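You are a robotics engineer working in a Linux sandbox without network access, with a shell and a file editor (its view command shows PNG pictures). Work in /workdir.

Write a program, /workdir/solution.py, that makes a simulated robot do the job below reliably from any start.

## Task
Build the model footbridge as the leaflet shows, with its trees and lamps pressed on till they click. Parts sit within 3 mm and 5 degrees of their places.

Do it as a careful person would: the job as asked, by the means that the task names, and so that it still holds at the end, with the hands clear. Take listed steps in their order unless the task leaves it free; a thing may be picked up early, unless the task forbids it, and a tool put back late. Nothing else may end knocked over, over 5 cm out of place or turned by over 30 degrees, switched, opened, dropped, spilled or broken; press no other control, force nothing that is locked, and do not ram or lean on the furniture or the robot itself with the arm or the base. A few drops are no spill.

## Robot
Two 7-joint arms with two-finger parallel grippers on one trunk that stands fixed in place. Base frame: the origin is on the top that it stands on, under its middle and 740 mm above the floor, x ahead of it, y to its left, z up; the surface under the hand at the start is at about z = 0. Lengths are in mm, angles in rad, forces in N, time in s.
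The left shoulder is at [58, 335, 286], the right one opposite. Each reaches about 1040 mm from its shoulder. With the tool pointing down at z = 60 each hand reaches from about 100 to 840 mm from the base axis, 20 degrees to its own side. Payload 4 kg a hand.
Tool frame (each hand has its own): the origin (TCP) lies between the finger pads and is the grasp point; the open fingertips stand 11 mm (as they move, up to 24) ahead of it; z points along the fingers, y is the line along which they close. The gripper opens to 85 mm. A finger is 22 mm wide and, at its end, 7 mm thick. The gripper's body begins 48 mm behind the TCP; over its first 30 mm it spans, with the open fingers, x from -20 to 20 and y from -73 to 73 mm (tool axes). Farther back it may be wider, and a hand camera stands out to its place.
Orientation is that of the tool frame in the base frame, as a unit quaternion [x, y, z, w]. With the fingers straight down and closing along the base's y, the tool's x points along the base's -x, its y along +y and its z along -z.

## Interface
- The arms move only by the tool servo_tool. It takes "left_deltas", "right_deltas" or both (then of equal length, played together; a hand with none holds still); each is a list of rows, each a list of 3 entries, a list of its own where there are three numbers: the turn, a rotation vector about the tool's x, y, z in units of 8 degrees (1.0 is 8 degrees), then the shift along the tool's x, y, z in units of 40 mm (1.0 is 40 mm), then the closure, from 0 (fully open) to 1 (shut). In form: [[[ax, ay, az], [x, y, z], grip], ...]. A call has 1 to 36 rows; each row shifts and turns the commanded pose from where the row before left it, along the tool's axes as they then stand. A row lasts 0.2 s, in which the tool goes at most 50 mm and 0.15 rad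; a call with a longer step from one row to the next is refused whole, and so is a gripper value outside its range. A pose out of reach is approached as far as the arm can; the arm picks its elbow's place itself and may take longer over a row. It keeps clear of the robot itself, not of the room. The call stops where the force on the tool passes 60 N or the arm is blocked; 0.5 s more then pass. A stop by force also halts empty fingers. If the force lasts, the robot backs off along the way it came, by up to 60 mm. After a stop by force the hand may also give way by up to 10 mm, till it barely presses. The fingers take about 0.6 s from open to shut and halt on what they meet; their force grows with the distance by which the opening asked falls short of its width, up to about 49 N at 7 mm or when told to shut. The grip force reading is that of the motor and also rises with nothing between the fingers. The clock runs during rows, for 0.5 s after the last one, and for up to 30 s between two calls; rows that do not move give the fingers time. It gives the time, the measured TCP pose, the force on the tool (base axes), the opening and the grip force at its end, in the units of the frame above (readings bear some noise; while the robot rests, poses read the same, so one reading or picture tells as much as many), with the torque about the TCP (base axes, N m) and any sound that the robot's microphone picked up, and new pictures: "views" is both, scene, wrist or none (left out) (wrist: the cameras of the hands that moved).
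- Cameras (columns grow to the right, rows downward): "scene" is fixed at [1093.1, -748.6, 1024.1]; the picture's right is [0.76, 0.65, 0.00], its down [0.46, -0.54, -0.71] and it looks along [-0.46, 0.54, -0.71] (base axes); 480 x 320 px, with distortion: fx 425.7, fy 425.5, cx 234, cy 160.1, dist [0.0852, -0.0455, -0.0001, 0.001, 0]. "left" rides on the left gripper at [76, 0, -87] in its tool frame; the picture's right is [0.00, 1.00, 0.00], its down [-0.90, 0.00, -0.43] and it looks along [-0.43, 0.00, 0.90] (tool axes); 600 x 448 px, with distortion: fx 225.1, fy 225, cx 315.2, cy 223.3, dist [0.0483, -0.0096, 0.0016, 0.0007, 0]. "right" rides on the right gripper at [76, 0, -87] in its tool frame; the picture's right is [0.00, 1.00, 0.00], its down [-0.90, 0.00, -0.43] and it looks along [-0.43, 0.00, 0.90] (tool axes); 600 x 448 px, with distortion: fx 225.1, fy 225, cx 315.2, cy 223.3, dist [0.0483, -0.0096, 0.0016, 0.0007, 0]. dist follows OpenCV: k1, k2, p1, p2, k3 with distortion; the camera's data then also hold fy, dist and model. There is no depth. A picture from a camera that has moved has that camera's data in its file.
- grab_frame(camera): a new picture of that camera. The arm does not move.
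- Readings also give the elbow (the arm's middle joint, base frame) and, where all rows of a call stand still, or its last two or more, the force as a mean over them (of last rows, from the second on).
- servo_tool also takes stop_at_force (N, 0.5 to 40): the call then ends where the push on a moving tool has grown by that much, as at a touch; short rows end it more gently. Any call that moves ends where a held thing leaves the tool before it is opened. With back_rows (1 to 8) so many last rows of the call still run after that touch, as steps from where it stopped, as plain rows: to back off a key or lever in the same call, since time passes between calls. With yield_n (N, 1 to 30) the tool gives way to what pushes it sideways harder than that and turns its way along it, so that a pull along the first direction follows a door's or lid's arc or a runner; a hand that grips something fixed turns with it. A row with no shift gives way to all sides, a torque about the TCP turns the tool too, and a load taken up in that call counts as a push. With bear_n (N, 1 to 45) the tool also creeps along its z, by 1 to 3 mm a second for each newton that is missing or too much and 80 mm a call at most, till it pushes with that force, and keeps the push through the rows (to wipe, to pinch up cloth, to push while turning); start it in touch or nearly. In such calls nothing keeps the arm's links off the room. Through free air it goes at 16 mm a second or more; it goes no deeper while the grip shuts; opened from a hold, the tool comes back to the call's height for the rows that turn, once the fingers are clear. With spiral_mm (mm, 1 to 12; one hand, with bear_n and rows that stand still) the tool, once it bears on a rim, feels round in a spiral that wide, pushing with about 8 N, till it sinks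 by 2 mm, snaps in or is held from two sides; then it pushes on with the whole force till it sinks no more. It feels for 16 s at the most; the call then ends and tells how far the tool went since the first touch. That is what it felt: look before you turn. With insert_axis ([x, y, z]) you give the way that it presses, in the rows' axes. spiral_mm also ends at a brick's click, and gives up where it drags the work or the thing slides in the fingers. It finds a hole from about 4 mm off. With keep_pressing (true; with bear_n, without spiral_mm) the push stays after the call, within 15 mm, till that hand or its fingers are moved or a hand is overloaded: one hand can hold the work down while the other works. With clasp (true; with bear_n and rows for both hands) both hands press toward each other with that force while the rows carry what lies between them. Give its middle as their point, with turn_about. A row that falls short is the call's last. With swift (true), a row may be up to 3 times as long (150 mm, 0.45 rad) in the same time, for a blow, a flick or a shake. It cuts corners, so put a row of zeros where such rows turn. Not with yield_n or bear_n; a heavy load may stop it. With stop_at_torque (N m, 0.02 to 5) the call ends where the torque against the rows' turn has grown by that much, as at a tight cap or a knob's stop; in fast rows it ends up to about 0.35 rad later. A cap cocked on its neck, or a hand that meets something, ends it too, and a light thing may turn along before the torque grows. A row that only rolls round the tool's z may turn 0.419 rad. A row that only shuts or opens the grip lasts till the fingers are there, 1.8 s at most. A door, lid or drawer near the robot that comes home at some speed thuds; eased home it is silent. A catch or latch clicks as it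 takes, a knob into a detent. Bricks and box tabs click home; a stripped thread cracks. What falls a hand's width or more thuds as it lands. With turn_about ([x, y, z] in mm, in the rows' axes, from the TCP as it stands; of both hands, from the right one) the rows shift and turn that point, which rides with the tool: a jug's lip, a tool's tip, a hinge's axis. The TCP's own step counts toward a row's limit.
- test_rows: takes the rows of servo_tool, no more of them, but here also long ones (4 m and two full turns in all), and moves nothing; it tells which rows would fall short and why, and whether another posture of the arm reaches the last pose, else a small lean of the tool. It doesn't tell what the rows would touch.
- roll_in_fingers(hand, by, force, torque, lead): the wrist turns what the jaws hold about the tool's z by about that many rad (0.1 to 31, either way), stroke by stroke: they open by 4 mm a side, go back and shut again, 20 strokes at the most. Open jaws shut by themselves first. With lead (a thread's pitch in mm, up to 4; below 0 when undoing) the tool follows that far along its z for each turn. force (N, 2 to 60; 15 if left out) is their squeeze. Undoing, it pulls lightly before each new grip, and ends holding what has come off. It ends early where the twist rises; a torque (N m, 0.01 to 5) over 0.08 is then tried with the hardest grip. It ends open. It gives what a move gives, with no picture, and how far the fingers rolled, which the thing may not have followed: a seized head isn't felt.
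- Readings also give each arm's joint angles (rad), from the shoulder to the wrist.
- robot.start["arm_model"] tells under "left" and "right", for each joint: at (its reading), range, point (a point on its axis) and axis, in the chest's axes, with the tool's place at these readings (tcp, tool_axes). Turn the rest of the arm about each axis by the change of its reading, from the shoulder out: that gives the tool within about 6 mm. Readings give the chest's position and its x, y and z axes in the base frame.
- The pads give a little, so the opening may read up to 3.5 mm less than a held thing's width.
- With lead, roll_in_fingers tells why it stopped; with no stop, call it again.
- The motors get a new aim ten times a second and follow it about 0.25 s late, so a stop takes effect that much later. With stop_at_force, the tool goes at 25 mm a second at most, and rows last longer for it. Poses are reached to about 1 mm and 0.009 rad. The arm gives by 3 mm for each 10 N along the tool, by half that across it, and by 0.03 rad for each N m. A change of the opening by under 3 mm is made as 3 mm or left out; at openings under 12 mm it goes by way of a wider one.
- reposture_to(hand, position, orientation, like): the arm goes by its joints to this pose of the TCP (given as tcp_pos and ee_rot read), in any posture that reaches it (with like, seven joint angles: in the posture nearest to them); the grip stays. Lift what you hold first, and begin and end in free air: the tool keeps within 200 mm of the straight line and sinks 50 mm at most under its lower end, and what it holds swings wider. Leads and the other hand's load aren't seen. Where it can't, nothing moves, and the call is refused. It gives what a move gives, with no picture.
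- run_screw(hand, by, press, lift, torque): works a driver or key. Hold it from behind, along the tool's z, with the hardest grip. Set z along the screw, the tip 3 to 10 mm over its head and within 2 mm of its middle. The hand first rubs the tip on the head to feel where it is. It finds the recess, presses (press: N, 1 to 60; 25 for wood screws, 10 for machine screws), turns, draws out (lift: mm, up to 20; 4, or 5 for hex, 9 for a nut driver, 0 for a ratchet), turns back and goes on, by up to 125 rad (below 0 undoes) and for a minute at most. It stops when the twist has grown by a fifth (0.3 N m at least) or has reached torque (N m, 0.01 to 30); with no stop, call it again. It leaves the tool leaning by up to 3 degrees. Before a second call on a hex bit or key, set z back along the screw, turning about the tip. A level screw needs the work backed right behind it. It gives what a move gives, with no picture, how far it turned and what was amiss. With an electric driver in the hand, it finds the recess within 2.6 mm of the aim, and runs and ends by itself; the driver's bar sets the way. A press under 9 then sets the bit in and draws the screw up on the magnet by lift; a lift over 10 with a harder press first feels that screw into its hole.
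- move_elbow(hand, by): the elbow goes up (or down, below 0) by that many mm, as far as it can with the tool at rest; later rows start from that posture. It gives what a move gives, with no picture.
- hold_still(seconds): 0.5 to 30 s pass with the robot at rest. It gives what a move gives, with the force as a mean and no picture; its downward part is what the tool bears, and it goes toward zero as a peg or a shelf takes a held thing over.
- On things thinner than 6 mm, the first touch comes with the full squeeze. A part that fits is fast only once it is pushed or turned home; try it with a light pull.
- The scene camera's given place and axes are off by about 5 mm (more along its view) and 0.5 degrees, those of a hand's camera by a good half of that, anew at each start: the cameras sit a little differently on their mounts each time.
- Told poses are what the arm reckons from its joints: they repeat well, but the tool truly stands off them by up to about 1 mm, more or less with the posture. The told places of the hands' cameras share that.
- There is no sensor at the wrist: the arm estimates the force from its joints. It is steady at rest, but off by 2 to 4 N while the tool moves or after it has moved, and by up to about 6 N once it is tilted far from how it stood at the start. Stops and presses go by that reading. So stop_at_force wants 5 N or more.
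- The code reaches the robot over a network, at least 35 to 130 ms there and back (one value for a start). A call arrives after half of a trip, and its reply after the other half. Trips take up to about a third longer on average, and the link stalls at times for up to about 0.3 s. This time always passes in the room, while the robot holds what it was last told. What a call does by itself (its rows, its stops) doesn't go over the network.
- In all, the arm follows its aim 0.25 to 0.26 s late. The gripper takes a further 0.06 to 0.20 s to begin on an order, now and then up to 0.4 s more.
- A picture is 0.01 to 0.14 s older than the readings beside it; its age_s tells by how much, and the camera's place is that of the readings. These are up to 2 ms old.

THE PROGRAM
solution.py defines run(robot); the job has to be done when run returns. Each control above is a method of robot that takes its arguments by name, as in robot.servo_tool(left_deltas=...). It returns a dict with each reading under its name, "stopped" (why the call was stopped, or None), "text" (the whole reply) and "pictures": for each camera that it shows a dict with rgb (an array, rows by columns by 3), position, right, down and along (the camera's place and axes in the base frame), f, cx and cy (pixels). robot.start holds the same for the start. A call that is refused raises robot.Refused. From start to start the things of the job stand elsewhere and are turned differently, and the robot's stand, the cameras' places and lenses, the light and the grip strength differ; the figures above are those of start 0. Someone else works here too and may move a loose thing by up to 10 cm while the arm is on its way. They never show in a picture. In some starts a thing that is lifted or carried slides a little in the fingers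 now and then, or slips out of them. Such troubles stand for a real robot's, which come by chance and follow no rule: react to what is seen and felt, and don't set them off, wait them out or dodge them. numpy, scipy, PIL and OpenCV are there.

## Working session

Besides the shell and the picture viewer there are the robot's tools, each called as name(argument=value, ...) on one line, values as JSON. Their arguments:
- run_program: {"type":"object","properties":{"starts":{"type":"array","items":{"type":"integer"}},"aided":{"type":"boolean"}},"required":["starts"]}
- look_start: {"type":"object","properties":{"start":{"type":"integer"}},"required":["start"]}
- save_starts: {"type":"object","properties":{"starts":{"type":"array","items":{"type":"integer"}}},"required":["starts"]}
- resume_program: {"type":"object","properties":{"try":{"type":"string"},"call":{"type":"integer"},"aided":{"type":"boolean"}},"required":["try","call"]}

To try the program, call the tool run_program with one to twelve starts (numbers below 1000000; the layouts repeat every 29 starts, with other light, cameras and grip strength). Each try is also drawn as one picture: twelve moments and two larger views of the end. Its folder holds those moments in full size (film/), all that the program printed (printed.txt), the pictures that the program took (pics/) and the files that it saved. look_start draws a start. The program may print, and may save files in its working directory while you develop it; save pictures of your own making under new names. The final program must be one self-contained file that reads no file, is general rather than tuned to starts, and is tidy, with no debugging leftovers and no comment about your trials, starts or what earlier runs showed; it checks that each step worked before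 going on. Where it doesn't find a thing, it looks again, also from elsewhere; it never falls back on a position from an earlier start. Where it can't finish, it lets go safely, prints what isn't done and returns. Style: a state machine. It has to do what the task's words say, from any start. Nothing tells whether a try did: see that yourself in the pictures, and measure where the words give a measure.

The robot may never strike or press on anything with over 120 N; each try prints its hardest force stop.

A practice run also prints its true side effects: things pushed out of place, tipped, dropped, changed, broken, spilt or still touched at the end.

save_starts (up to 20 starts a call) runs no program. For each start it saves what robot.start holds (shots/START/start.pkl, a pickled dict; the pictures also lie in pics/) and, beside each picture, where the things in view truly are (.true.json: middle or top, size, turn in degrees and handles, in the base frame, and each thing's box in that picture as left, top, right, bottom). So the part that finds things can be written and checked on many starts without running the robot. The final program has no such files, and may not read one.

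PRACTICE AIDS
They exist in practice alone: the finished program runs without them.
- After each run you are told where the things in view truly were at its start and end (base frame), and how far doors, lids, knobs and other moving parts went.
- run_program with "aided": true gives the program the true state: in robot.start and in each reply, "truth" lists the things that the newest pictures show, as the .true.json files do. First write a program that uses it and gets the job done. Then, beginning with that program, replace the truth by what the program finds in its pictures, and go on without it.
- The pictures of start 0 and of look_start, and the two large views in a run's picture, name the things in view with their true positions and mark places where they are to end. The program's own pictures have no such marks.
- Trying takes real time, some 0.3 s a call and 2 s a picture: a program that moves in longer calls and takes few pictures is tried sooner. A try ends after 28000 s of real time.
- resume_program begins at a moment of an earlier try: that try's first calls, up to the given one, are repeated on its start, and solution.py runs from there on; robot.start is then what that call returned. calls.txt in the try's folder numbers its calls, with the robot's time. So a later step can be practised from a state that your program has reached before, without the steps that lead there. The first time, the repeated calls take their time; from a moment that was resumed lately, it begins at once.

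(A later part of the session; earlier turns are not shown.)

run_program(starts=[212,213,214,215,216,217,218,219,220,221,222,223])

```text
start 212: the program ran to its end; ended at 895 s after 498 calls; force stops 0; side effects: none; picture: runs/028_start212/film.png
truly, at the start (base frame, mm): bridge baseboard middle [461.0, -107.0, 25.0], turned -84.0 degrees; bridge deck middle [610.0, -70.0, 20.0], turned 90.0 degrees; bridge pier middle [525.0, 195.0, 36.0], turned 90.0 degrees; bridge stair middle [686.0, 257.0, 38.0], turned -114.0 degrees; bridge truss middle [505.0, -380.0, 55.0], turned -180.0 degrees; bridge pier middle [521.0, 264.0, 36.0], turned 178.0 degrees; bridge stair middle [350.0, 268.0, 34.0], turned 160.0 degrees; bridge truss middle [505.0, -435.0, 55.0], turned -180.0 degrees; cross beam middle [660.0, -240.0, 17.0], turned -80.0 degrees; cross beam middle [464.0, -346.0, 17.0], turned -89.0 degrees; cross beam middle [672.0, -349.0, 17.0], turned 17.0 degrees; model street lamp middle [625.0, 105.0, 54.0], turned 90.0 degrees; model tree middle [651.0, 369.0, 15.0], turned -149.0 degrees; model street lamp middle [625.0, 160.0, 54.0], turned 90.0 degrees; model tree middle [466.0, 315.0, 27.0], turned 7.0 degrees; bridge leaflet middle [222.0, -36.0, 133.0], turned 85.0 degrees
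truly, at the end (base frame, mm): bridge baseboard middle [461.0, -107.0, 25.0], turned -85.0 degrees; bridge deck middle [461.0, -107.0, 72.0], turned 95.0 degrees; bridge pier middle [472.0, -211.0, 52.0], turned 96.0 degrees; bridge stair middle [446.0, 49.0, 54.0], turned -84.0 degrees; bridge truss middle [439.0, -109.0, 111.0], turned -85.0 degrees; bridge pier middle [451.0, -2.0, 52.0], turned 95.0 degrees; bridge stair middle [476.0, -263.0, 54.0], turned 96.0 degrees; bridge truss middle [483.0, -105.0, 111.0], turned -85.0 degrees; cross beam middle [461.0, -106.0, 149.0], turned -85.0 degrees; cross beam middle [468.0, -176.0, 149.0], turned -85.0 degrees; cross beam middle [455.0, -37.0, 149.0], turned 96.0 degrees; model street lamp middle [425.0, -281.0, 70.0], turned 91.0 degrees; model tree middle [499.0, 57.0, 73.0], turned 116.0 degrees; model street lamp middle [392.0, 57.0, 70.0], turned 90.0 degrees; model tree middle [529.0, -261.0, 73.0], turned -75.0 degrees; orange t-shirt middle [180.0, -544.0, 39.0], its own corners (two of the hem, then the upper outer ends) [[185.0, -463.0, 6.0], [203.0, -539.0, 5.0], [82.0, -560.0, 5.0], [253.0, -483.0, 7.0]], the middle of its top edge [128.0, -636.0, 6.0], 17% lying open
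Setback: the pier isn't where it was
Setback: things have moved
The footbridge is built.
views 109 calls 307 cpu 107

start 213: the program ran to its end; ended at 830 s after 472 calls; force stops 0; side effects: none; picture: runs/028_start213/film.png
truly, at the start (base frame, mm): bridge baseboard middle [455.0, -70.0, 25.0], turned 90.0 degrees; bridge deck middle [617.0, -131.0, 20.0], turned 104.0 degrees; bridge pier middle [577.0, 270.0, 36.0], turned -80.0 degrees; bridge stair middle [341.0, 246.0, 33.0], turned -162.0 degrees; bridge truss middle [505.0, -380.0, 55.0], turned -180.0 degrees; bridge pier middle [492.0, 266.0, 36.0], turned -13.0 degrees; bridge stair middle [604.0, 361.0, 26.0], turned -28.0 degrees; bridge truss middle [505.0, -435.0, 55.0], turned -180.0 degrees; cross beam middle [423.0, -343.0, 17.0], turned 63.0 degrees; cross beam middle [615.0, -289.0, 17.0], turned 110.0 degrees; cross beam middle [674.0, -347.0, 17.0], turned -107.0 degrees; model street lamp middle [625.0, 105.0, 54.0], turned 90.0 degrees; model tree middle [344.0, 187.0, 22.0], turned 118.0 degrees; model street lamp middle [625.0, 160.0, 54.0], turned 90.0 degrees; model tree middle [682.0, 360.0, 15.0], turned -159.0 degrees; bridge project board middle [525.0, -70.0, 11.0], turned 90.0 degrees
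truly, at the end (base frame, mm): bridge baseboard middle [455.0, -70.0, 25.0], turned 90.0 degrees; bridge deck middle [454.0, -70.0, 72.0], turned 90.0 degrees; bridge pier middle [455.0, -175.0, 52.0], turned -90.0 degrees; bridge stair middle [455.0, -227.0, 54.0], turned 90.0 degrees; bridge truss middle [477.0, -69.0, 111.0], turned -90.0 degrees; bridge pier middle [454.0, 35.0, 52.0], turned -90.0 degrees; bridge stair middle [455.0, 87.0, 54.0], turned -90.0 degrees; bridge truss middle [432.0, -70.0, 111.0], turned -90.0 degrees; cross beam middle [455.0, -139.0, 149.0], turned 90.0 degrees; cross beam middle [454.0, -69.0, 149.0], turned 90.0 degrees; cross beam middle [454.0, 1.0, 149.0], turned -90.0 degrees; model street lamp middle [508.0, -240.0, 70.0], turned 90.0 degrees; model tree middle [401.0, 90.0, 73.0], turned 138.0 degrees; model street lamp middle [507.0, 100.0, 70.0], turned 90.0 degrees; model tree middle [402.0, -230.0, 73.0], turned -62.0 degrees; orange t-shirt middle [180.0, -544.0, 39.0], its own corners (two of the hem, then the upper outer ends) [[185.0, -463.0, 6.0], [203.0, -539.0, 5.0], [82.0, -560.0, 5.0], [253.0, -483.0, 7.0]], the middle of its top edge [128.0, -636.0, 6.0], 17% lying open
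Setback: the deck isn't where it was
Setback: the deck slid in the fingers
Setback: the stair slid in the fingers
Setback: the tree slid in the fingers
The footbridge is built.
views 102 calls 290 cpu 107

start 214: the program ran to its end; ended at 1122 s after 561 calls; force stops 0; side effects: none; picture: runs/028_start214/film.png
truly, at the start (base frame, mm): bridge baseboard middle [371.0, -11.0, 25.0], turned 135.0 degrees; bridge deck middle [481.0, 99.0, 20.0], turned 135.0 degrees; bridge pier middle [233.0, 226.0, 36.0], turned 135.0 degrees; bridge stair middle [115.0, 79.0, 32.0], turned 51.0 degrees; bridge truss middle [626.0, -194.0, 55.0], turned -135.0 degrees; bridge pier middle [157.0, 296.0, 36.0], turned -113.0 degrees; bridge stair middle [1.0, 230.0, 30.0], turned -91.0 degrees; bridge truss middle [665.0, -233.0, 55.0], turned -135.0 degrees; cross beam middle [654.0, 6.0, 17.0], turned 58.0 degrees; cross beam middle [704.0, -55.0, 17.0], turned 43.0 degrees; cross beam middle [498.0, -235.0, 17.0], turned -128.0 degrees; model street lamp middle [368.0, 233.0, 54.0], turned 135.0 degrees; model tree middle [314.0, 350.0, 27.0], turned -122.0 degrees; model street lamp middle [329.0, 272.0, 54.0], turned 135.0 degrees; model tree middle [201.0, 348.0, 27.0], turned -85.0 degrees; bridge project board middle [421.0, 39.0, 11.0], turned 135.0 degrees
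truly, at the end (base frame, mm): bridge baseboard middle [371.0, -11.0, 25.0], turned 135.0 degrees; bridge deck middle [371.0, -11.0, 72.0], turned 135.0 degrees; bridge pier middle [297.0, 64.0, 52.0], turned 135.0 degrees; bridge stair middle [482.0, -122.0, 54.0], turned 135.0 degrees; bridge truss middle [356.0, -27.0, 111.0], turned -45.0 degrees; bridge pier middle [446.0, -85.0, 52.0], turned -45.0 degrees; bridge stair middle [260.0, 101.0, 54.0], turned -45.0 degrees; bridge truss middle [387.0, 4.0, 111.0], turned -45.0 degrees; cross beam middle [371.0, -11.0, 149.0], turned -45.0 degrees; cross beam middle [421.0, -60.0, 149.0], turned 135.0 degrees; cross beam middle [322.0, 39.0, 149.0], turned -45.0 degrees; model street lamp middle [529.0, -94.0, 70.0], turned 135.0 degrees; model tree middle [220.0, 65.0, 73.0], turned 5.0 degrees; model street lamp middle [288.0, 147.0, 70.0], turned 131.0 degrees; model tree middle [447.0, -161.0, 73.0], turned 123.0 degrees; orange t-shirt middle [512.0, -540.0, 39.0], its own corners (two of the hem, then the upper outer ends) [[458.0, -480.0, 6.0], [525.0, -521.0, 5.0], [454.0, -621.0, 5.0], [521.0, -446.0, 7.0]], the middle of its top edge [540.0, -642.0, 6.0], 17% lying open
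The footbridge is built.
views 114 calls 357 cpu 341

start 215: the program ran to its end; ended at 848 s after 463 calls; force stops 0; side effects: none; picture: runs/028_start215/film.png
truly, at the start (base frame, mm): bridge baseboard middle [455.0, -70.0, 25.0], turned 90.0 degrees; bridge deck middle [610.0, -70.0, 20.0], turned 90.0 degrees; bridge pier middle [525.0, 195.0, 36.0], turned 90.0 degrees; bridge stair middle [547.0, 378.0, 26.0], turned -76.0 degrees; bridge truss middle [505.0, -380.0, 55.0], turned 180.0 degrees; bridge pier middle [507.0, 296.0, 36.0], turned 74.0 degrees; bridge stair middle [338.0, 269.0, 26.0], turned -69.0 degrees; bridge truss middle [505.0, -435.0, 55.0], turned 180.0 degrees; cross beam middle [423.0, -339.0, 17.0], turned 52.0 degrees; cross beam middle [659.0, -251.0, 17.0], turned -114.0 degrees; cross beam middle [564.0, -239.0, 17.0], turned 16.0 degrees; model street lamp middle [625.0, 105.0, 54.0], turned 90.0 degrees; model tree middle [403.0, 302.0, 27.0], turned 171.0 degrees; model street lamp middle [625.0, 160.0, 54.0], turned 90.0 degrees; model tree middle [456.0, 197.0, 27.0], turned 170.0 degrees; bridge project board middle [525.0, -70.0, 11.0], turned 90.0 degrees
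truly, at the end (base frame, mm): bridge baseboard middle [455.0, -70.0, 25.0], turned 90.0 degrees; bridge deck middle [455.0, -70.0, 72.0], turned 90.0 degrees; bridge pier middle [455.0, 35.0, 52.0], turned 90.0 degrees; bridge stair middle [455.0, -227.0, 54.0], turned 90.0 degrees; bridge truss middle [477.0, -69.0, 111.0], turned -90.0 degrees; bridge pier middle [454.0, -175.0, 52.0], turned -90.0 degrees; bridge stair middle [455.0, 87.0, 54.0], turned -90.0 degrees; bridge truss middle [433.0, -69.0, 111.0], turned -90.0 degrees; cross beam middle [455.0, -69.0, 149.0], turned 90.0 degrees; cross beam middle [455.0, -139.0, 149.0], turned -90.0 degrees; cross beam middle [455.0, 0.0, 149.0], turned 90.0 degrees; model street lamp middle [508.0, -240.0, 70.0], turned 84.0 degrees; model tree middle [402.0, -230.0, 73.0], turned 75.0 degrees; model street lamp middle [508.0, 100.0, 70.0], turned 90.0 degrees; model tree middle [402.0, 90.0, 73.0], turned 68.0 degrees; orange t-shirt middle [180.0, -544.0, 39.0], its own corners (two of the hem, then the upper outer ends) [[185.0, -463.0, 6.0], [203.0, -539.0, 5.0], [82.0, -560.0, 5.0], [253.0, -483.0, 7.0]], the middle of its top edge [127.0, -636.0, 6.0], 17% lying open
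Setback: things have moved
Setback: the cross beam isn't where it was
Setback: the tree wasn't reached
The footbridge is built.
views 100 calls 285 cpu 131

start 216: the program ran to its end; ended at 814 s after 446 calls; force stops 0; side effects: none; picture: runs/028_start216/film.png
truly, at the start (base frame, mm): bridge baseboard middle [457.0, -68.0, 25.0], turned 90.0 degrees; bridge deck middle [612.0, -69.0, 20.0], turned 90.0 degrees; bridge pier middle [496.0, 184.0, 36.0], turned -17.0 degrees; bridge stair middle [333.0, 286.0, 31.0], turned 22.0 degrees; bridge truss middle [506.0, -378.0, 55.0], turned 180.0 degrees; bridge pier middle [541.0, 263.0, 36.0], turned 104.0 degrees; bridge stair middle [682.0, 312.0, 38.0], turned -92.0 degrees; bridge truss middle [505.0, -433.0, 55.0], turned 180.0 degrees; cross beam middle [552.0, -305.0, 17.0], turned -49.0 degrees; cross beam middle [645.0, -309.0, 17.0], turned 120.0 degrees; cross beam middle [395.0, -322.0, 17.0], turned 115.0 degrees; model street lamp middle [628.0, 106.0, 54.0], turned 90.0 degrees; model tree middle [563.0, 322.0, 27.0], turned -86.0 degrees; model street lamp middle [628.0, 161.0, 54.0], turned 90.0 degrees; model tree middle [488.0, 388.0, 15.0], turned 140.0 degrees; bridge leaflet middle [232.0, -48.0, 133.0], turned 90.0 degrees
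truly, at the end (base frame, mm): bridge baseboard middle [457.0, -68.0, 25.0], turned 90.0 degrees; bridge deck middle [457.0, -68.0, 72.0], turned 90.0 degrees; bridge pier middle [457.0, -173.0, 52.0], turned -90.0 degrees; bridge stair middle [456.0, -225.0, 54.0], turned 90.0 degrees; bridge truss middle [479.0, -68.0, 111.0], turned -90.0 degrees; bridge pier middle [457.0, 37.0, 52.0], turned 90.0 degrees; bridge stair middle [458.0, 89.0, 54.0], turned -90.0 degrees; bridge truss middle [435.0, -68.0, 111.0], turned -90.0 degrees; cross beam middle [457.0, -137.0, 149.0], turned -90.0 degrees; cross beam middle [456.0, -68.0, 149.0], turned 90.0 degrees; cross beam middle [457.0, 3.0, 149.0], turned 90.0 degrees; model street lamp middle [509.0, -238.0, 70.0], turned 91.0 degrees; model tree middle [404.0, 92.0, 73.0], turned -129.0 degrees; model street lamp middle [510.0, 102.0, 70.0], turned 86.0 degrees; model tree middle [403.0, -228.0, 73.0], turned 97.0 degrees; orange t-shirt middle [180.0, -544.0, 39.0], its own corners (two of the hem, then the upper outer ends) [[185.0, -463.0, 6.0], [203.0, -539.0, 5.0], [82.0, -560.0, 5.0], [253.0, -483.0, 7.0]], the middle of its top edge [128.0, -636.0, 6.0], 17% lying open
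The footbridge is built.
views 94 calls 280 cpu 97

start 217: the program ran to its end; ended at 937 s after 518 calls; force stops 0; side effects: none; picture: runs/028_start217/film.png
truly, at the start (base frame, mm): bridge baseboard middle [448.0, -163.0, 25.0], turned 89.0 degrees; bridge deck middle [603.0, -164.0, 20.0], turned 89.0 degrees; bridge pier middle [512.0, 99.0, 36.0], turned -148.0 degrees; bridge stair middle [654.0, 149.0, 38.0], turned 53.0 degrees; bridge truss middle [495.0, -473.0, 55.0], turned 179.0 degrees; bridge pier middle [521.0, 182.0, 36.0], turned 89.0 degrees; bridge stair middle [381.0, 220.0, 38.0], turned 160.0 degrees; bridge truss middle [494.0, -528.0, 55.0], turned 179.0 degrees; cross beam middle [546.0, -282.0, 17.0], turned 177.0 degrees; cross beam middle [659.0, -135.0, 17.0], turned 5.0 degrees; cross beam middle [411.0, -431.0, 17.0], turned 54.0 degrees; model street lamp middle [619.0, 11.0, 54.0], turned 89.0 degrees; model tree middle [632.0, 280.0, 15.0], turned 171.0 degrees; model street lamp middle [620.0, 66.0, 54.0], turned 89.0 degrees; model tree middle [595.0, 230.0, 27.0], turned -105.0 degrees; bridge project board middle [518.0, -163.0, 11.0], turned 89.0 degrees
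truly, at the end (base frame, mm): bridge baseboard middle [447.0, -163.0, 25.0], turned 89.0 degrees; bridge deck middle [447.0, -162.0, 72.0], turned 90.0 degrees; bridge pier middle [446.0, -268.0, 52.0], turned -91.0 degrees; bridge stair middle [449.0, -6.0, 54.0], turned -90.0 degrees; bridge truss middle [424.0, -162.0, 111.0], turned -90.0 degrees; bridge pier middle [448.0, -58.0, 52.0], turned 90.0 degrees; bridge stair middle [446.0, -320.0, 54.0], turned 89.0 degrees; bridge truss middle [469.0, -162.0, 111.0], turned -90.0 degrees; cross beam middle [447.0, -92.0, 149.0], turned -91.0 degrees; cross beam middle [447.0, -162.0, 149.0], turned 89.0 degrees; cross beam middle [446.0, -232.0, 149.0], turned 89.0 degrees; model street lamp middle [498.0, -333.0, 70.0], turned 89.0 degrees; model tree middle [393.0, -322.0, 73.0], turned 98.0 degrees; model street lamp middle [502.0, 7.0, 70.0], turned 90.0 degrees; model tree middle [396.0, -2.0, 73.0], turned 77.0 degrees; orange t-shirt middle [180.0, -644.0, 39.0], its own corners (two of the hem, then the upper outer ends) [[185.0, -563.0, 6.0], [203.0, -639.0, 5.0], [82.0, -660.0, 5.0], [253.0, -583.0, 7.0]], the middle of its top edge [128.0, -736.0, 6.0], 17% lying open
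Setback: the deck isn't where it was
Setback: the deck slipped out
Setback: the stair slid in the fingers
Setback: the stair stood on a rim
Setback: the truss slid in the fingers
Setback: the truss slid in the fingers
Setback: the tree slid in the fingers
Setback: the tree slid in the fingers
The footbridge is built.
views 112 calls 318 cpu 117

start 218: the program ran to its end; ended at 905 s after 486 calls; force stops 0; side effects: none; picture: runs/028_start218/film.png
truly, at the start (base frame, mm): bridge baseboard middle [455.0, -70.0, 25.0], turned 90.0 degrees; bridge deck middle [610.0, -70.0, 20.0], turned 90.0 degrees; bridge pier middle [525.0, 195.0, 36.0], turned 90.0 degrees; bridge stair middle [313.0, 292.0, 17.0], turned 51.0 degrees; bridge truss middle [505.0, -380.0, 55.0], turned -180.0 degrees; bridge pier middle [557.0, 253.0, 36.0], turned -173.0 degrees; bridge stair middle [550.0, 397.0, 26.0], turned -81.0 degrees; bridge truss middle [505.0, -435.0, 55.0], turned -180.0 degrees; cross beam middle [661.0, -351.0, 17.0], turned 40.0 degrees; cross beam middle [502.0, -311.0, 17.0], turned -151.0 degrees; cross beam middle [677.0, -257.0, 17.0], turned -143.0 degrees; model street lamp middle [625.0, 105.0, 54.0], turned 90.0 degrees; model tree middle [681.0, 315.0, 27.0], turned -18.0 degrees; model street lamp middle [625.0, 160.0, 54.0], turned 90.0 degrees; model tree middle [435.0, 363.0, 18.0], turned 99.0 degrees; bridge project board middle [525.0, -70.0, 11.0], turned 90.0 degrees
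truly, at the end (base frame, mm): bridge baseboard middle [454.0, -70.0, 25.0], turned 90.0 degrees; bridge deck middle [455.0, -70.0, 72.0], turned 90.0 degrees; bridge pier middle [454.0, 35.0, 52.0], turned 90.0 degrees; bridge stair middle [454.0, -227.0, 54.0], turned 90.0 degrees; bridge truss middle [478.0, -70.0, 111.0], turned -90.0 degrees; bridge pier middle [455.0, -175.0, 52.0], turned 90.0 degrees; bridge stair middle [455.0, 87.0, 54.0], turned -90.0 degrees; bridge truss middle [433.0, -71.0, 111.0], turned -90.0 degrees; cross beam middle [455.0, -141.0, 149.0], turned 90.0 degrees; cross beam middle [455.0, -70.0, 149.0], turned -90.0 degrees; cross beam middle [455.0, -1.0, 149.0], turned -90.0 degrees; model street lamp middle [507.0, -240.0, 70.0], turned 91.0 degrees; model tree middle [402.0, 90.0, 73.0], turned 82.0 degrees; model street lamp middle [508.0, 100.0, 70.0], turned 90.0 degrees; model tree middle [401.0, -230.0, 73.0], turned 85.0 degrees; orange t-shirt middle [180.0, -544.0, 39.0], its own corners (two of the hem, then the upper outer ends) [[185.0, -463.0, 6.0], [203.0, -539.0, 5.0], [82.0, -560.0, 5.0], [253.0, -483.0, 7.0]], the middle of its top edge [128.0, -636.0, 6.0], 17% lying open
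The footbridge is built.
views 103 calls 306 cpu 116

start 219: the program ran to its end; ended at 843 s after 468 calls; force stops 0; side effects: none; picture: runs/028_start219/film.png
truly, at the start (base frame, mm): bridge baseboard middle [455.0, -70.0, 25.0], turned 90.0 degrees; bridge deck middle [610.0, -70.0, 20.0], turned 90.0 degrees; bridge pier middle [547.0, 186.0, 36.0], turned -144.0 degrees; bridge stair middle [368.0, 236.0, 38.0], turned -68.0 degrees; bridge truss middle [505.0, -380.0, 55.0], turned -180.0 degrees; bridge pier middle [482.0, 289.0, 36.0], turned -168.0 degrees; bridge stair middle [415.0, 344.0, 34.0], turned 127.0 degrees; bridge truss middle [505.0, -435.0, 55.0], turned -180.0 degrees; cross beam middle [676.0, -278.0, 17.0], turned -145.0 degrees; cross beam middle [589.0, -306.0, 17.0], turned 163.0 degrees; cross beam middle [405.0, -347.0, 17.0], turned -73.0 degrees; model street lamp middle [625.0, 105.0, 54.0], turned 90.0 degrees; model tree middle [473.0, 221.0, 27.0], turned -153.0 degrees; model street lamp middle [625.0, 160.0, 54.0], turned 90.0 degrees; model tree middle [665.0, 245.0, 27.0], turned 74.0 degrees; bridge leaflet middle [228.0, -48.0, 133.0], turned 95.0 degrees
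truly, at the end (base frame, mm): bridge baseboard middle [454.0, -70.0, 25.0], turned 90.0 degrees; bridge deck middle [455.0, -69.0, 72.0], turned 90.0 degrees; bridge pier middle [455.0, -174.0, 52.0], turned 90.0 degrees; bridge stair middle [455.0, 87.0, 54.0], turned -90.0 degrees; bridge truss middle [477.0, -69.0, 111.0], turned -90.0 degrees; bridge pier middle [454.0, 36.0, 52.0], turned 90.0 degrees; bridge stair middle [454.0, -227.0, 54.0], turned 90.0 degrees; bridge truss middle [433.0, -70.0, 111.0], turned -90.0 degrees; cross beam middle [455.0, -70.0, 149.0], turned -89.0 degrees; cross beam middle [454.0, 0.0, 149.0], turned -89.0 degrees; cross beam middle [455.0, -139.0, 149.0], turned -89.0 degrees; model street lamp middle [507.0, -240.0, 70.0], turned 90.0 degrees; model tree middle [401.0, 90.0, 73.0], turned 56.0 degrees; model street lamp middle [507.0, 100.0, 70.0], turned 90.0 degrees; model tree middle [401.0, -230.0, 73.0], turned 4.0 degrees; orange t-shirt middle [180.0, -544.0, 39.0], its own corners (two of the hem, then the upper outer ends) [[185.0, -463.0, 6.0], [203.0, -539.0, 5.0], [82.0, -560.0, 5.0], [253.0, -483.0, 7.0]], the middle of its top edge [128.0, -636.0, 6.0], 17% lying open
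The footbridge is built.
views 99 calls 294 cpu 103

start 220: the program ran to its end; ended at 976 s after 538 calls; force stops 0; side effects: none; picture: runs/028_start220/film.png
truly, at the start (base frame, mm): bridge baseboard middle [459.0, -165.0, 25.0], turned 90.0 degrees; bridge deck middle [614.0, -165.0, 20.0], turned 90.0 degrees; bridge pier middle [529.0, 100.0, 36.0], turned 90.0 degrees; bridge stair middle [545.0, 277.0, 17.0], turned -4.0 degrees; bridge truss middle [508.0, -475.0, 55.0], turned 180.0 degrees; bridge pier middle [555.0, 162.0, 36.0], turned -173.0 degrees; bridge stair middle [416.0, 223.0, 38.0], turned -60.0 degrees; bridge truss middle [508.0, -530.0, 55.0], turned 180.0 degrees; cross beam middle [670.0, -460.0, 17.0], turned 178.0 degrees; cross beam middle [572.0, -327.0, 17.0], turned 116.0 degrees; cross beam middle [608.0, -425.0, 17.0], turned 90.0 degrees; model street lamp middle [629.0, 10.0, 54.0], turned 90.0 degrees; model tree middle [447.0, 136.0, 27.0], turned 62.0 degrees; model street lamp middle [629.0, 65.0, 54.0], turned 90.0 degrees; model tree middle [345.0, 99.0, 18.0], turned -160.0 degrees; bridge leaflet middle [232.0, -187.0, 133.0], turned 93.0 degrees
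truly, at the end (base frame, mm): bridge baseboard middle [458.0, -164.0, 25.0], turned 90.0 degrees; bridge deck middle [458.0, -165.0, 72.0], turned 90.0 degrees; bridge pier middle [458.0, -269.0, 52.0], turned 90.0 degrees; bridge stair middle [458.0, -322.0, 54.0], turned 90.0 degrees; bridge truss middle [436.0, -164.0, 111.0], turned -90.0 degrees; bridge pier middle [459.0, -60.0, 52.0], turned 90.0 degrees; bridge stair middle [459.0, -8.0, 54.0], turned -90.0 degrees; bridge truss middle [480.0, -165.0, 111.0], turned -90.0 degrees; cross beam middle [457.0, -235.0, 149.0], turned -91.0 degrees; cross beam middle [458.0, -164.0, 149.0], turned -91.0 degrees; cross beam middle [458.0, -94.0, 149.0], turned 89.0 degrees; model street lamp middle [510.0, -335.0, 70.0], turned 82.0 degrees; model tree middle [406.0, -4.0, 73.0], turned 63.0 degrees; model street lamp middle [512.0, 5.0, 70.0], turned 84.0 degrees; model tree middle [405.0, -324.0, 73.0], turned -72.0 degrees; orange t-shirt middle [180.0, -644.0, 39.0], its own corners (two of the hem, then the upper outer ends) [[185.0, -563.0, 6.0], [203.0, -639.0, 5.0], [82.0, -660.0, 5.0], [253.0, -583.0, 7.0]], the middle of its top edge [127.0, -736.0, 6.0], 17% lying open
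Setback: the stair slipped out
Setback: the tree slid in the fingers
Setback: the tree slid in the fingers
The footbridge is built.
views 115 calls 338 cpu 200

start 221: the program ran to its end; ended at 1009 s after 537 calls; force stops 0; side effects: none; picture: runs/028_start221/film.png
truly, at the start (base frame, mm): bridge baseboard middle [455.0, -70.0, 25.0], turned 90.0 degrees; bridge deck middle [610.0, -70.0, 20.0], turned 90.0 degrees; bridge pier middle [525.0, 195.0, 36.0], turned 90.0 degrees; bridge stair middle [331.0, 328.0, 31.0], turned 11.0 degrees; bridge truss middle [505.0, -380.0, 55.0], turned -180.0 degrees; bridge pier middle [564.0, 265.0, 36.0], turned -39.0 degrees; bridge stair middle [321.0, 272.0, 27.0], turned 56.0 degrees; bridge truss middle [505.0, -435.0, 55.0], turned -180.0 degrees; cross beam middle [354.0, -159.0, 5.0], turned -177.0 degrees; cross beam middle [662.0, -367.0, 17.0], turned 27.0 degrees; cross beam middle [441.0, -341.0, 17.0], turned 53.0 degrees; model street lamp middle [625.0, 105.0, 54.0], turned 90.0 degrees; model tree middle [448.0, 193.0, 27.0], turned -119.0 degrees; model street lamp middle [625.0, 160.0, 54.0], turned 90.0 degrees; model tree middle [487.0, 316.0, 27.0], turned -176.0 degrees; bridge leaflet middle [218.0, -70.0, 133.0], turned 92.0 degrees
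truly, at the end (base frame, mm): bridge baseboard middle [454.0, -70.0, 25.0], turned 90.0 degrees; bridge deck middle [455.0, -70.0, 72.0], turned 90.0 degrees; bridge pier middle [454.0, 35.0, 52.0], turned 90.0 degrees; bridge stair middle [454.0, 87.0, 54.0], turned -90.0 degrees; bridge truss middle [477.0, -70.0, 111.0], turned -90.0 degrees; bridge pier middle [454.0, -175.0, 52.0], turned -90.0 degrees; bridge stair middle [455.0, -227.0, 54.0], turned 90.0 degrees; bridge truss middle [433.0, -70.0, 111.0], turned -90.0 degrees; cross beam middle [454.0, -140.0, 149.0], turned 90.0 degrees; cross beam middle [455.0, -70.0, 149.0], turned 90.0 degrees; cross beam middle [455.0, 0.0, 149.0], turned 90.0 degrees; model street lamp middle [507.0, -240.0, 70.0], turned 93.0 degrees; model tree middle [401.0, 90.0, 73.0], turned 44.0 degrees; model street lamp middle [507.0, 100.0, 70.0], turned 86.0 degrees; model tree middle [401.0, -230.0, 73.0], turned 79.0 degrees; orange t-shirt middle [180.0, -544.0, 39.0], its own corners (two of the hem, then the upper outer ends) [[185.0, -463.0, 6.0], [203.0, -539.0, 5.0], [82.0, -560.0, 5.0], [253.0, -483.0, 7.0]], the middle of its top edge [128.0, -636.0, 6.0], 17% lying open
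Setback: the deck stood on a rim
Setback: things have moved
Setback: the stair wasn't reached
The footbridge is built.
views 113 calls 337 cpu 249

start 222: the program ran to its end; ended at 933 s after 498 calls; force stops 0; side effects: none; picture: runs/028_start222/film.png
truly, at the start (base frame, mm): bridge baseboard middle [405.0, -70.0, 25.0], turned 90.0 degrees; bridge deck middle [560.0, -70.0, 20.0], turned 90.0 degrees; bridge pier middle [521.0, 186.0, 36.0], turned 153.0 degrees; bridge stair middle [620.0, 217.0, 38.0], turned 173.0 degrees; bridge truss middle [455.0, -380.0, 55.0], turned -180.0 degrees; bridge pier middle [523.0, 298.0, 36.0], turned 151.0 degrees; bridge stair middle [519.0, 377.0, 26.0], turned -179.0 degrees; bridge truss middle [455.0, -435.0, 55.0], turned -180.0 degrees; cross beam middle [555.0, -238.0, 17.0], turned 90.0 degrees; cross beam middle [361.0, -340.0, 17.0], turned 52.0 degrees; cross beam middle [572.0, -342.0, 17.0], turned 105.0 degrees; model street lamp middle [575.0, 105.0, 54.0], turned 90.0 degrees; model tree middle [628.0, 163.0, 27.0], turned -123.0 degrees; model street lamp middle [575.0, 160.0, 54.0], turned 90.0 degrees; model tree middle [291.0, 250.0, 18.0], turned -104.0 degrees; bridge project board middle [475.0, -70.0, 11.0], turned 90.0 degrees
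truly, at the end (base frame, mm): bridge baseboard middle [404.0, -70.0, 25.0], turned 90.0 degrees; bridge deck middle [405.0, -70.0, 72.0], turned 90.0 degrees; bridge pier middle [404.0, -175.0, 52.0], turned 90.0 degrees; bridge stair middle [405.0, 87.0, 54.0], turned -90.0 degrees; bridge truss middle [427.0, -70.0, 111.0], turned -90.0 degrees; bridge pier middle [405.0, 35.0, 52.0], turned 90.0 degrees; bridge stair middle [404.0, -227.0, 54.0], turned 90.0 degrees; bridge truss middle [383.0, -70.0, 111.0], turned -90.0 degrees; cross beam middle [406.0, 0.0, 149.0], turned 89.0 degrees; cross beam middle [405.0, -140.0, 149.0], turned 89.0 degrees; cross beam middle [406.0, -70.0, 149.0], turned 89.0 degrees; model street lamp middle [457.0, -240.0, 70.0], turned 17.0 degrees; model tree middle [352.0, 90.0, 73.0], turned 32.0 degrees; model street lamp middle [458.0, 100.0, 70.0], turned 90.0 degrees; model tree middle [351.0, -230.0, 73.0], turned -64.0 degrees; orange t-shirt middle [130.0, -544.0, 39.0], its own corners (two of the hem, then the upper outer ends) [[135.0, -463.0, 6.0], [153.0, -539.0, 5.0], [32.0, -560.0, 5.0], [203.0, -483.0, 7.0]], the middle of its top edge [78.0, -636.0, 6.0], 17% lying open
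Setback: the deck stood on a rim
The footbridge is built.
views 104 calls 315 cpu 218

start 223: the program ran to its end; ended at 1112 s after 612 calls; force stops 0; side effects: none; picture: runs/028_start223/film.png
truly, at the start (base frame, mm): bridge baseboard middle [455.0, -70.0, 25.0], turned 90.0 degrees; bridge deck middle [610.0, -70.0, 20.0], turned 90.0 degrees; bridge pier middle [497.0, 194.0, 36.0], turned 40.0 degrees; bridge stair middle [427.0, 370.0, 17.0], turned 5.0 degrees; bridge truss middle [505.0, -380.0, 55.0], turned -180.0 degrees; bridge pier middle [572.0, 194.0, 36.0], turned 52.0 degrees; bridge stair middle [323.0, 268.0, 17.0], turned -104.0 degrees; bridge truss middle [505.0, -435.0, 55.0], turned -180.0 degrees; cross beam middle [651.0, -294.0, 17.0], turned -144.0 degrees; cross beam middle [341.0, -134.0, 5.0], turned 179.0 degrees; cross beam middle [560.0, -307.0, 17.0], turned 125.0 degrees; model street lamp middle [625.0, 105.0, 54.0], turned 90.0 degrees; model tree middle [604.0, 258.0, 27.0], turned 57.0 degrees; model street lamp middle [625.0, 160.0, 54.0], turned 90.0 degrees; model tree middle [651.0, 356.0, 15.0], turned 7.0 degrees; bridge leaflet middle [221.0, -48.0, 133.0], turned 87.0 degrees
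truly, at the end (base frame, mm): bridge baseboard middle [454.0, -70.0, 25.0], turned 90.0 degrees; bridge deck middle [455.0, -70.0, 72.0], turned 90.0 degrees; bridge pier middle [455.0, 36.0, 52.0], turned -90.0 degrees; bridge stair middle [455.0, 87.0, 54.0], turned -90.0 degrees; bridge truss middle [477.0, -70.0, 111.0], turned -90.0 degrees; bridge pier middle [454.0, -174.0, 52.0], turned 90.0 degrees; bridge stair middle [454.0, -227.0, 54.0], turned 90.0 degrees; bridge truss middle [432.0, -70.0, 111.0], turned -90.0 degrees; cross beam middle [455.0, -1.0, 149.0], turned -90.0 degrees; cross beam middle [455.0, -140.0, 149.0], turned 91.0 degrees; cross beam middle [455.0, -70.0, 149.0], turned 90.0 degrees; model street lamp middle [507.0, -240.0, 70.0], turned 90.0 degrees; model tree middle [402.0, 90.0, 73.0], turned 100.0 degrees; model street lamp middle [508.0, 100.0, 70.0], turned 90.0 degrees; model tree middle [401.0, -230.0, 73.0], turned -118.0 degrees; orange t-shirt middle [180.0, -544.0, 39.0], its own corners (two of the hem, then the upper outer ends) [[185.0, -463.0, 6.0], [203.0, -539.0, 5.0], [82.0, -560.0, 5.0], [253.0, -483.0, 7.0]], the middle of its top edge [128.0, -636.0, 6.0], 17% lying open
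Setback: the stair isn't where it was
The footbridge is built.
views 127 calls 390 cpu 171
```

```bash
cd /workdir; ls; ls dev src; wc -l src/*.py; cat dev/build.sh; cat dev/lg.sh; cat dev/hooks.py | head -80
```

```text
dev
pics
runs
shots
solution.py
src
start0
summ.py
summ2.py
dev:
ba.py
build.sh
c1.py
c2.py
c3.py
c4.py
c5.py
e1.py
e2.py
e3.py
e4.py
ed.py
ev.sh
h1.py
h2.py
h3.py
h4.py
h5.py
hooks.py
k1.py
l1.py
l2.py
l3.py
l4.py
l5.py
l6.py
lg.sh
lib0.py
m1.py
m2.py
m3.py
m4.py
m5.py
m6.py
m7.py
meas.py
mont.py
mount0.pkl
only_trees.py
p1.py
p2.py
p3.py
p4.py
p5.py
p6.py
p7.py
r1.py
r2.py
r3.py
r4.py
r5.py
r6.py
s1.py
s10.py
s2.py
s3.py
s4.py
s5.py
s6.py
s7.py
s8.py
s9.py
src_old
st.py
t1.py
top.py
v1.py
v2.py
x11.py
x_drag.py
x_drop.py
x_flip.py
x_look.py

src:
a_geom.py
b_kit.py
c_view.py
d_find.py
e_arm.py
f_plan.py
g_job.py
   286 src/a_geom.py
   252 src/b_kit.py
   344 src/c_view.py
   476 src/d_find.py
   196 src/e_arm.py
   368 src/f_plan.py
   460 src/g_job.py
  2382 total
#!/bin/bash
# build.sh [extra dev files]: concatenates the sources into solution.py
cd /workdir; if [ $# = 0 ]; then cat src/*.py | grep -v '#DEV' > solution.py; else cat src/*.py "$@" > solution.py; fi
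python3 -c "import ast;ast.parse(open('/workdir/solution.py').read())" && wc -l solution.py
#!/bin/bash
# lg.sh run pattern before after [nth]: log lines round the nth match
f=$(ls -d /workdir/runs/$1*/ | head -1)log.txt; [ -d /workdir/runs/$1 ] && f=/workdir/runs/$1/log.txt; n=$(grep -n "$2" $f | sed -n "${5:-1}p" | cut -d: -f1); a=$((n-$3)); [ $a -lt 1 ] && a=1
sed -n "${a},$((n+$4))p" $f | grep -v "^  view\|^  cpu" | sed 's/\[ */[/g; s/ *\]/]/g; s/  */ /g; s/\. / /g; s/\.\]/]/g; s/stopped in row \([0-9]*\) ([a-z]* hand)/row\1/; s/support/s/' | cut -c1-200


# ---- development hooks
import pickle, time, traceback
import warnings; warnings.filterwarnings('ignore',message='Gimbal')
np.set_printoptions(precision=2, suppress=True, linewidth=200)
LOG=open('log.txt','w'); SNAPS=[]; B=[None]; CUR=['']; CALLS=[0]
def log(*a): print(*a,file=LOG,flush=True)
def pshow(T): return '%s r%s'%(T[:3,3],np.degrees(rotvec(T)))
def eshow(T): return '%s e%s'%(T[:3,3].round(1),np.degrees(Rotation.from_matrix(T[:3,:3]).as_euler('xyz')).round(1))
def wsnap():
    b=B[0]; w=b.world; j=b.transfer
    return dict(baseboard=w.baseboard,board=w.board,leaflet=w.leaflet,extent=w.extent,
        parts=[(p.kind.name,p.pose,w.places.index(p.place) if p.place else None) for p in w.parts],
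        job=j and dict(kind=j.part.kind.name,index=w.parts.index(j.part) if j.part in w.parts else None,held=j.held,planned=j.grasp.held,width=j.grasp.width,place=w.places.index(j.place) if j.place else None,end=j.end,hand=j.arm.hand),
        mounts={a.hand:(a.mount.error,a.mount.board_hue) for a in b.arms},arms={a.hand:(a.tool,a.joints,a.width) for a in b.arms})
def wrap(owner,name,after):
    old=owner[name] if isinstance(owner,dict) else getattr(owner,name)
    def new(*a,**k):
        r=old(*a,**k); after(r,*a,**k); return r
    if isinstance(owner,dict): owner[name]=new
    else: setattr(owner,name,new)
def on_view(v,arm,picture=None):
    n=len(SNAPS); cv2.imwrite('v%03d.png'%n,np.ascontiguousarray(v.rgb[:,:,::-1]))
    pic=dict(right=v.told[:3,0],down=v.told[:3,1],along=v.told[:3,2],position=v.told[:3,3],f=v.focal[0],fy=v.focal[1],cx=v.centre[0],cy=v.centre[1],dist=v.dist)
    SNAPS.append(dict(pic=pic,hand=arm.hand,tool=arm.tool,width=arm.width,state=CUR[0],world=wsnap())); v.number=n
    log('  view',n,arm.hand)
wrap(Arm,'view',on_view)
def on_read(r,arm,reply):
    if B[0] is None: return
    CALLS[0]+=1; j=B[0].transfer; extra=''
    if j and CUR[0] in('align','seat','press') and j.arm is arm:
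        try:
            g=j.goal(B[0].world); p=arm.tool@j.held; extra=' off %s %.2f'%(B[0].world.baseboard[:3,:3].T@(p-g)[:3,3],apart(p,g)[1])
        except Exception: pass
    odd={k:v for k,v in reply.items() if not k.startswith(('left','right','chest','stopped in','stops so')) and k not in('t','text','stopped','pictures','arm_model')}
    log('  t%.1f %s tcp%s w%.1f g%.0f F%s%s %s %s'%(reply['t'],arm.hand[0],arm.tool[:3,3].round(1),arm.width,reply[arm.hand+'_gripper_force'],np.round(reply[arm.hand+'_ft_force'],0),extra,(reply.get('stopped') or '').replace('the force on the tool changed by as much as was asked','touch')[:200].split('; the commanded')[0],odd or ''))
    known=('t:','left_','right_','chest')
    rest=[l for l in reply.get('text','').split('\n') if l.strip() and not l.startswith(known) and 'joints allow' not in l and not l.startswith(('stopped in','heard','stops so','the '))]
    if rest: log('     text:',' | '.join(rest)[:400])
wrap(Arm,'read',on_read)
wrap(Marks,'follow',lambda r,m,view,held,*a,**k: log('  slide: best %.2f held %.2f'%m.debug[:2],pshow(m.debug[2]@inverse(held)),'SLID'*int(r[1])))
wrap(globals(),'hold_support',lambda r,view,shape,held,*a: log('  hold: from planned',pshow(held@inverse(B[0].transfer.grasp.held)),'support %.2f'%r))
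wrap(globals(),'settle',lambda r,kind,views,pose,levels,screens,*a,**k: CUR[0]=='approach' and log('  settle: change %.1f %.1f'%kind.mismatch(r,pose),'support %.2f %d'%edge_support(views,kind.shape,r,screens)))
wrap(World,'fit_baseboard',lambda r,w,views,*a: log('  baseboard',r is not None and eshow(r),'support %.2f %d'%edge_support(views,BASEBOARD.shape,w.baseboard if r is None else r,w.screens())))
wrap(World,'refit',lambda r,w,part,*a,**k: log('  refit',part.kind.name,eshow(inverse(w.baseboard)@part.pose),'support',r and round(r,2)))
wrap(World,'forget',lambda r,w,part: log('  FORGET',part.kind.name,part.middle.round()))
wrap(World,'calibrate',lambda r,w,views: log('  calibrate',r,len(views),pshow(views[0].mount.error),eshow(w.baseboard)))
wrap(World,'find_missing',lambda r,w,views,*a,**k: log('\n'.join('  part %s %s %s %s'%(p.kind.name,p.middle.round(1),eshow(p.pose).split(' e')[1],'%.2f c%.2f'%(p.seen.support,p.seen.colour) if hasattr(p,'seen') else '') for p in w.parts if not p.place)))
def on_plan(j,pl,places,patience):
    if j:
        tool=j.part.pose@inverse(j.held); end=j.goal(pl.world)@inverse(j.held)
        log('  plan'+'!'*(patience>1)+'BOLD'*(patience>4),j.part.kind.name,j.part.middle.round(),j.arm.hand,'place',pl.world.places.index(j.place) if j.place else eshow(j.end),'cost %.0f width %d open %.0f/%.0f lean %.0f/%.0f cam %.0f/%.0f'%(j.cost,j.grasp.width,j.opening,j.release,lean(tool),lean(end),attitude(tool)[1],attitude(end)[1]),'tcp in part',inverse(j.held)[:3,3])
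wrap(Planner,'next_transfer',on_plan)
wrap(Planner,'making_way',lambda j,pl,part: on_plan(j,pl,None,2))
wrap(Planner,'dragging',lambda r,pl,part: log('  DRAG',r and (r[0].hand,eshow(r[1]),r[2])))
wrap(World,'way_onto_board',lambda r,w: log('  way onto board',r))
wrap(Builder,'drive',lambda r,b,arm,end,*a,**k: r or log('  NO DRIVE',arm.hand,eshow(end),arm.joints,k))
def can_run(self,path):
    poses = path[::-(len(path) // 36 + 1)][::-1]
    try: reply = self.robot.test_rows(**{self.hand + "_deltas": rows([self.aim, *poses], self.opening)})
    except self.robot.Refused as e: log('  CANT refused',str(e)[:200]); return False
    if "fall short" in reply["text"]: log('  CANT',reply["text"][:300].replace('\n',' '))
    return "fall short" not in reply["text"]
Arm.can_run=can_run
def staged(name):
    old=getattr(Builder,name)
    def new(self):
        CUR[0]=name; t=time.process_time(); log(name.upper()); r=old(self)
        if time.process_time()-t>3: log('  cpu %.0f s'%(time.process_time()-t))
        return r
    setattr(Builder,name,new)
for s_ in State:
    if s_ is not State.DONE: staged(s_.name.lower())
exec(EXTRA) if 'EXTRA' in globals() else None
wrap(Builder,'setback',lambda r,b,reason,*a,**k: log('  SETBACK',reason))
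def run(robot):
    b=Builder(robot); B[0]=b
    try: b.run()
    except Exception: traceback.print_exc(file=LOG); print(traceback.format_exc()[-900:])
```

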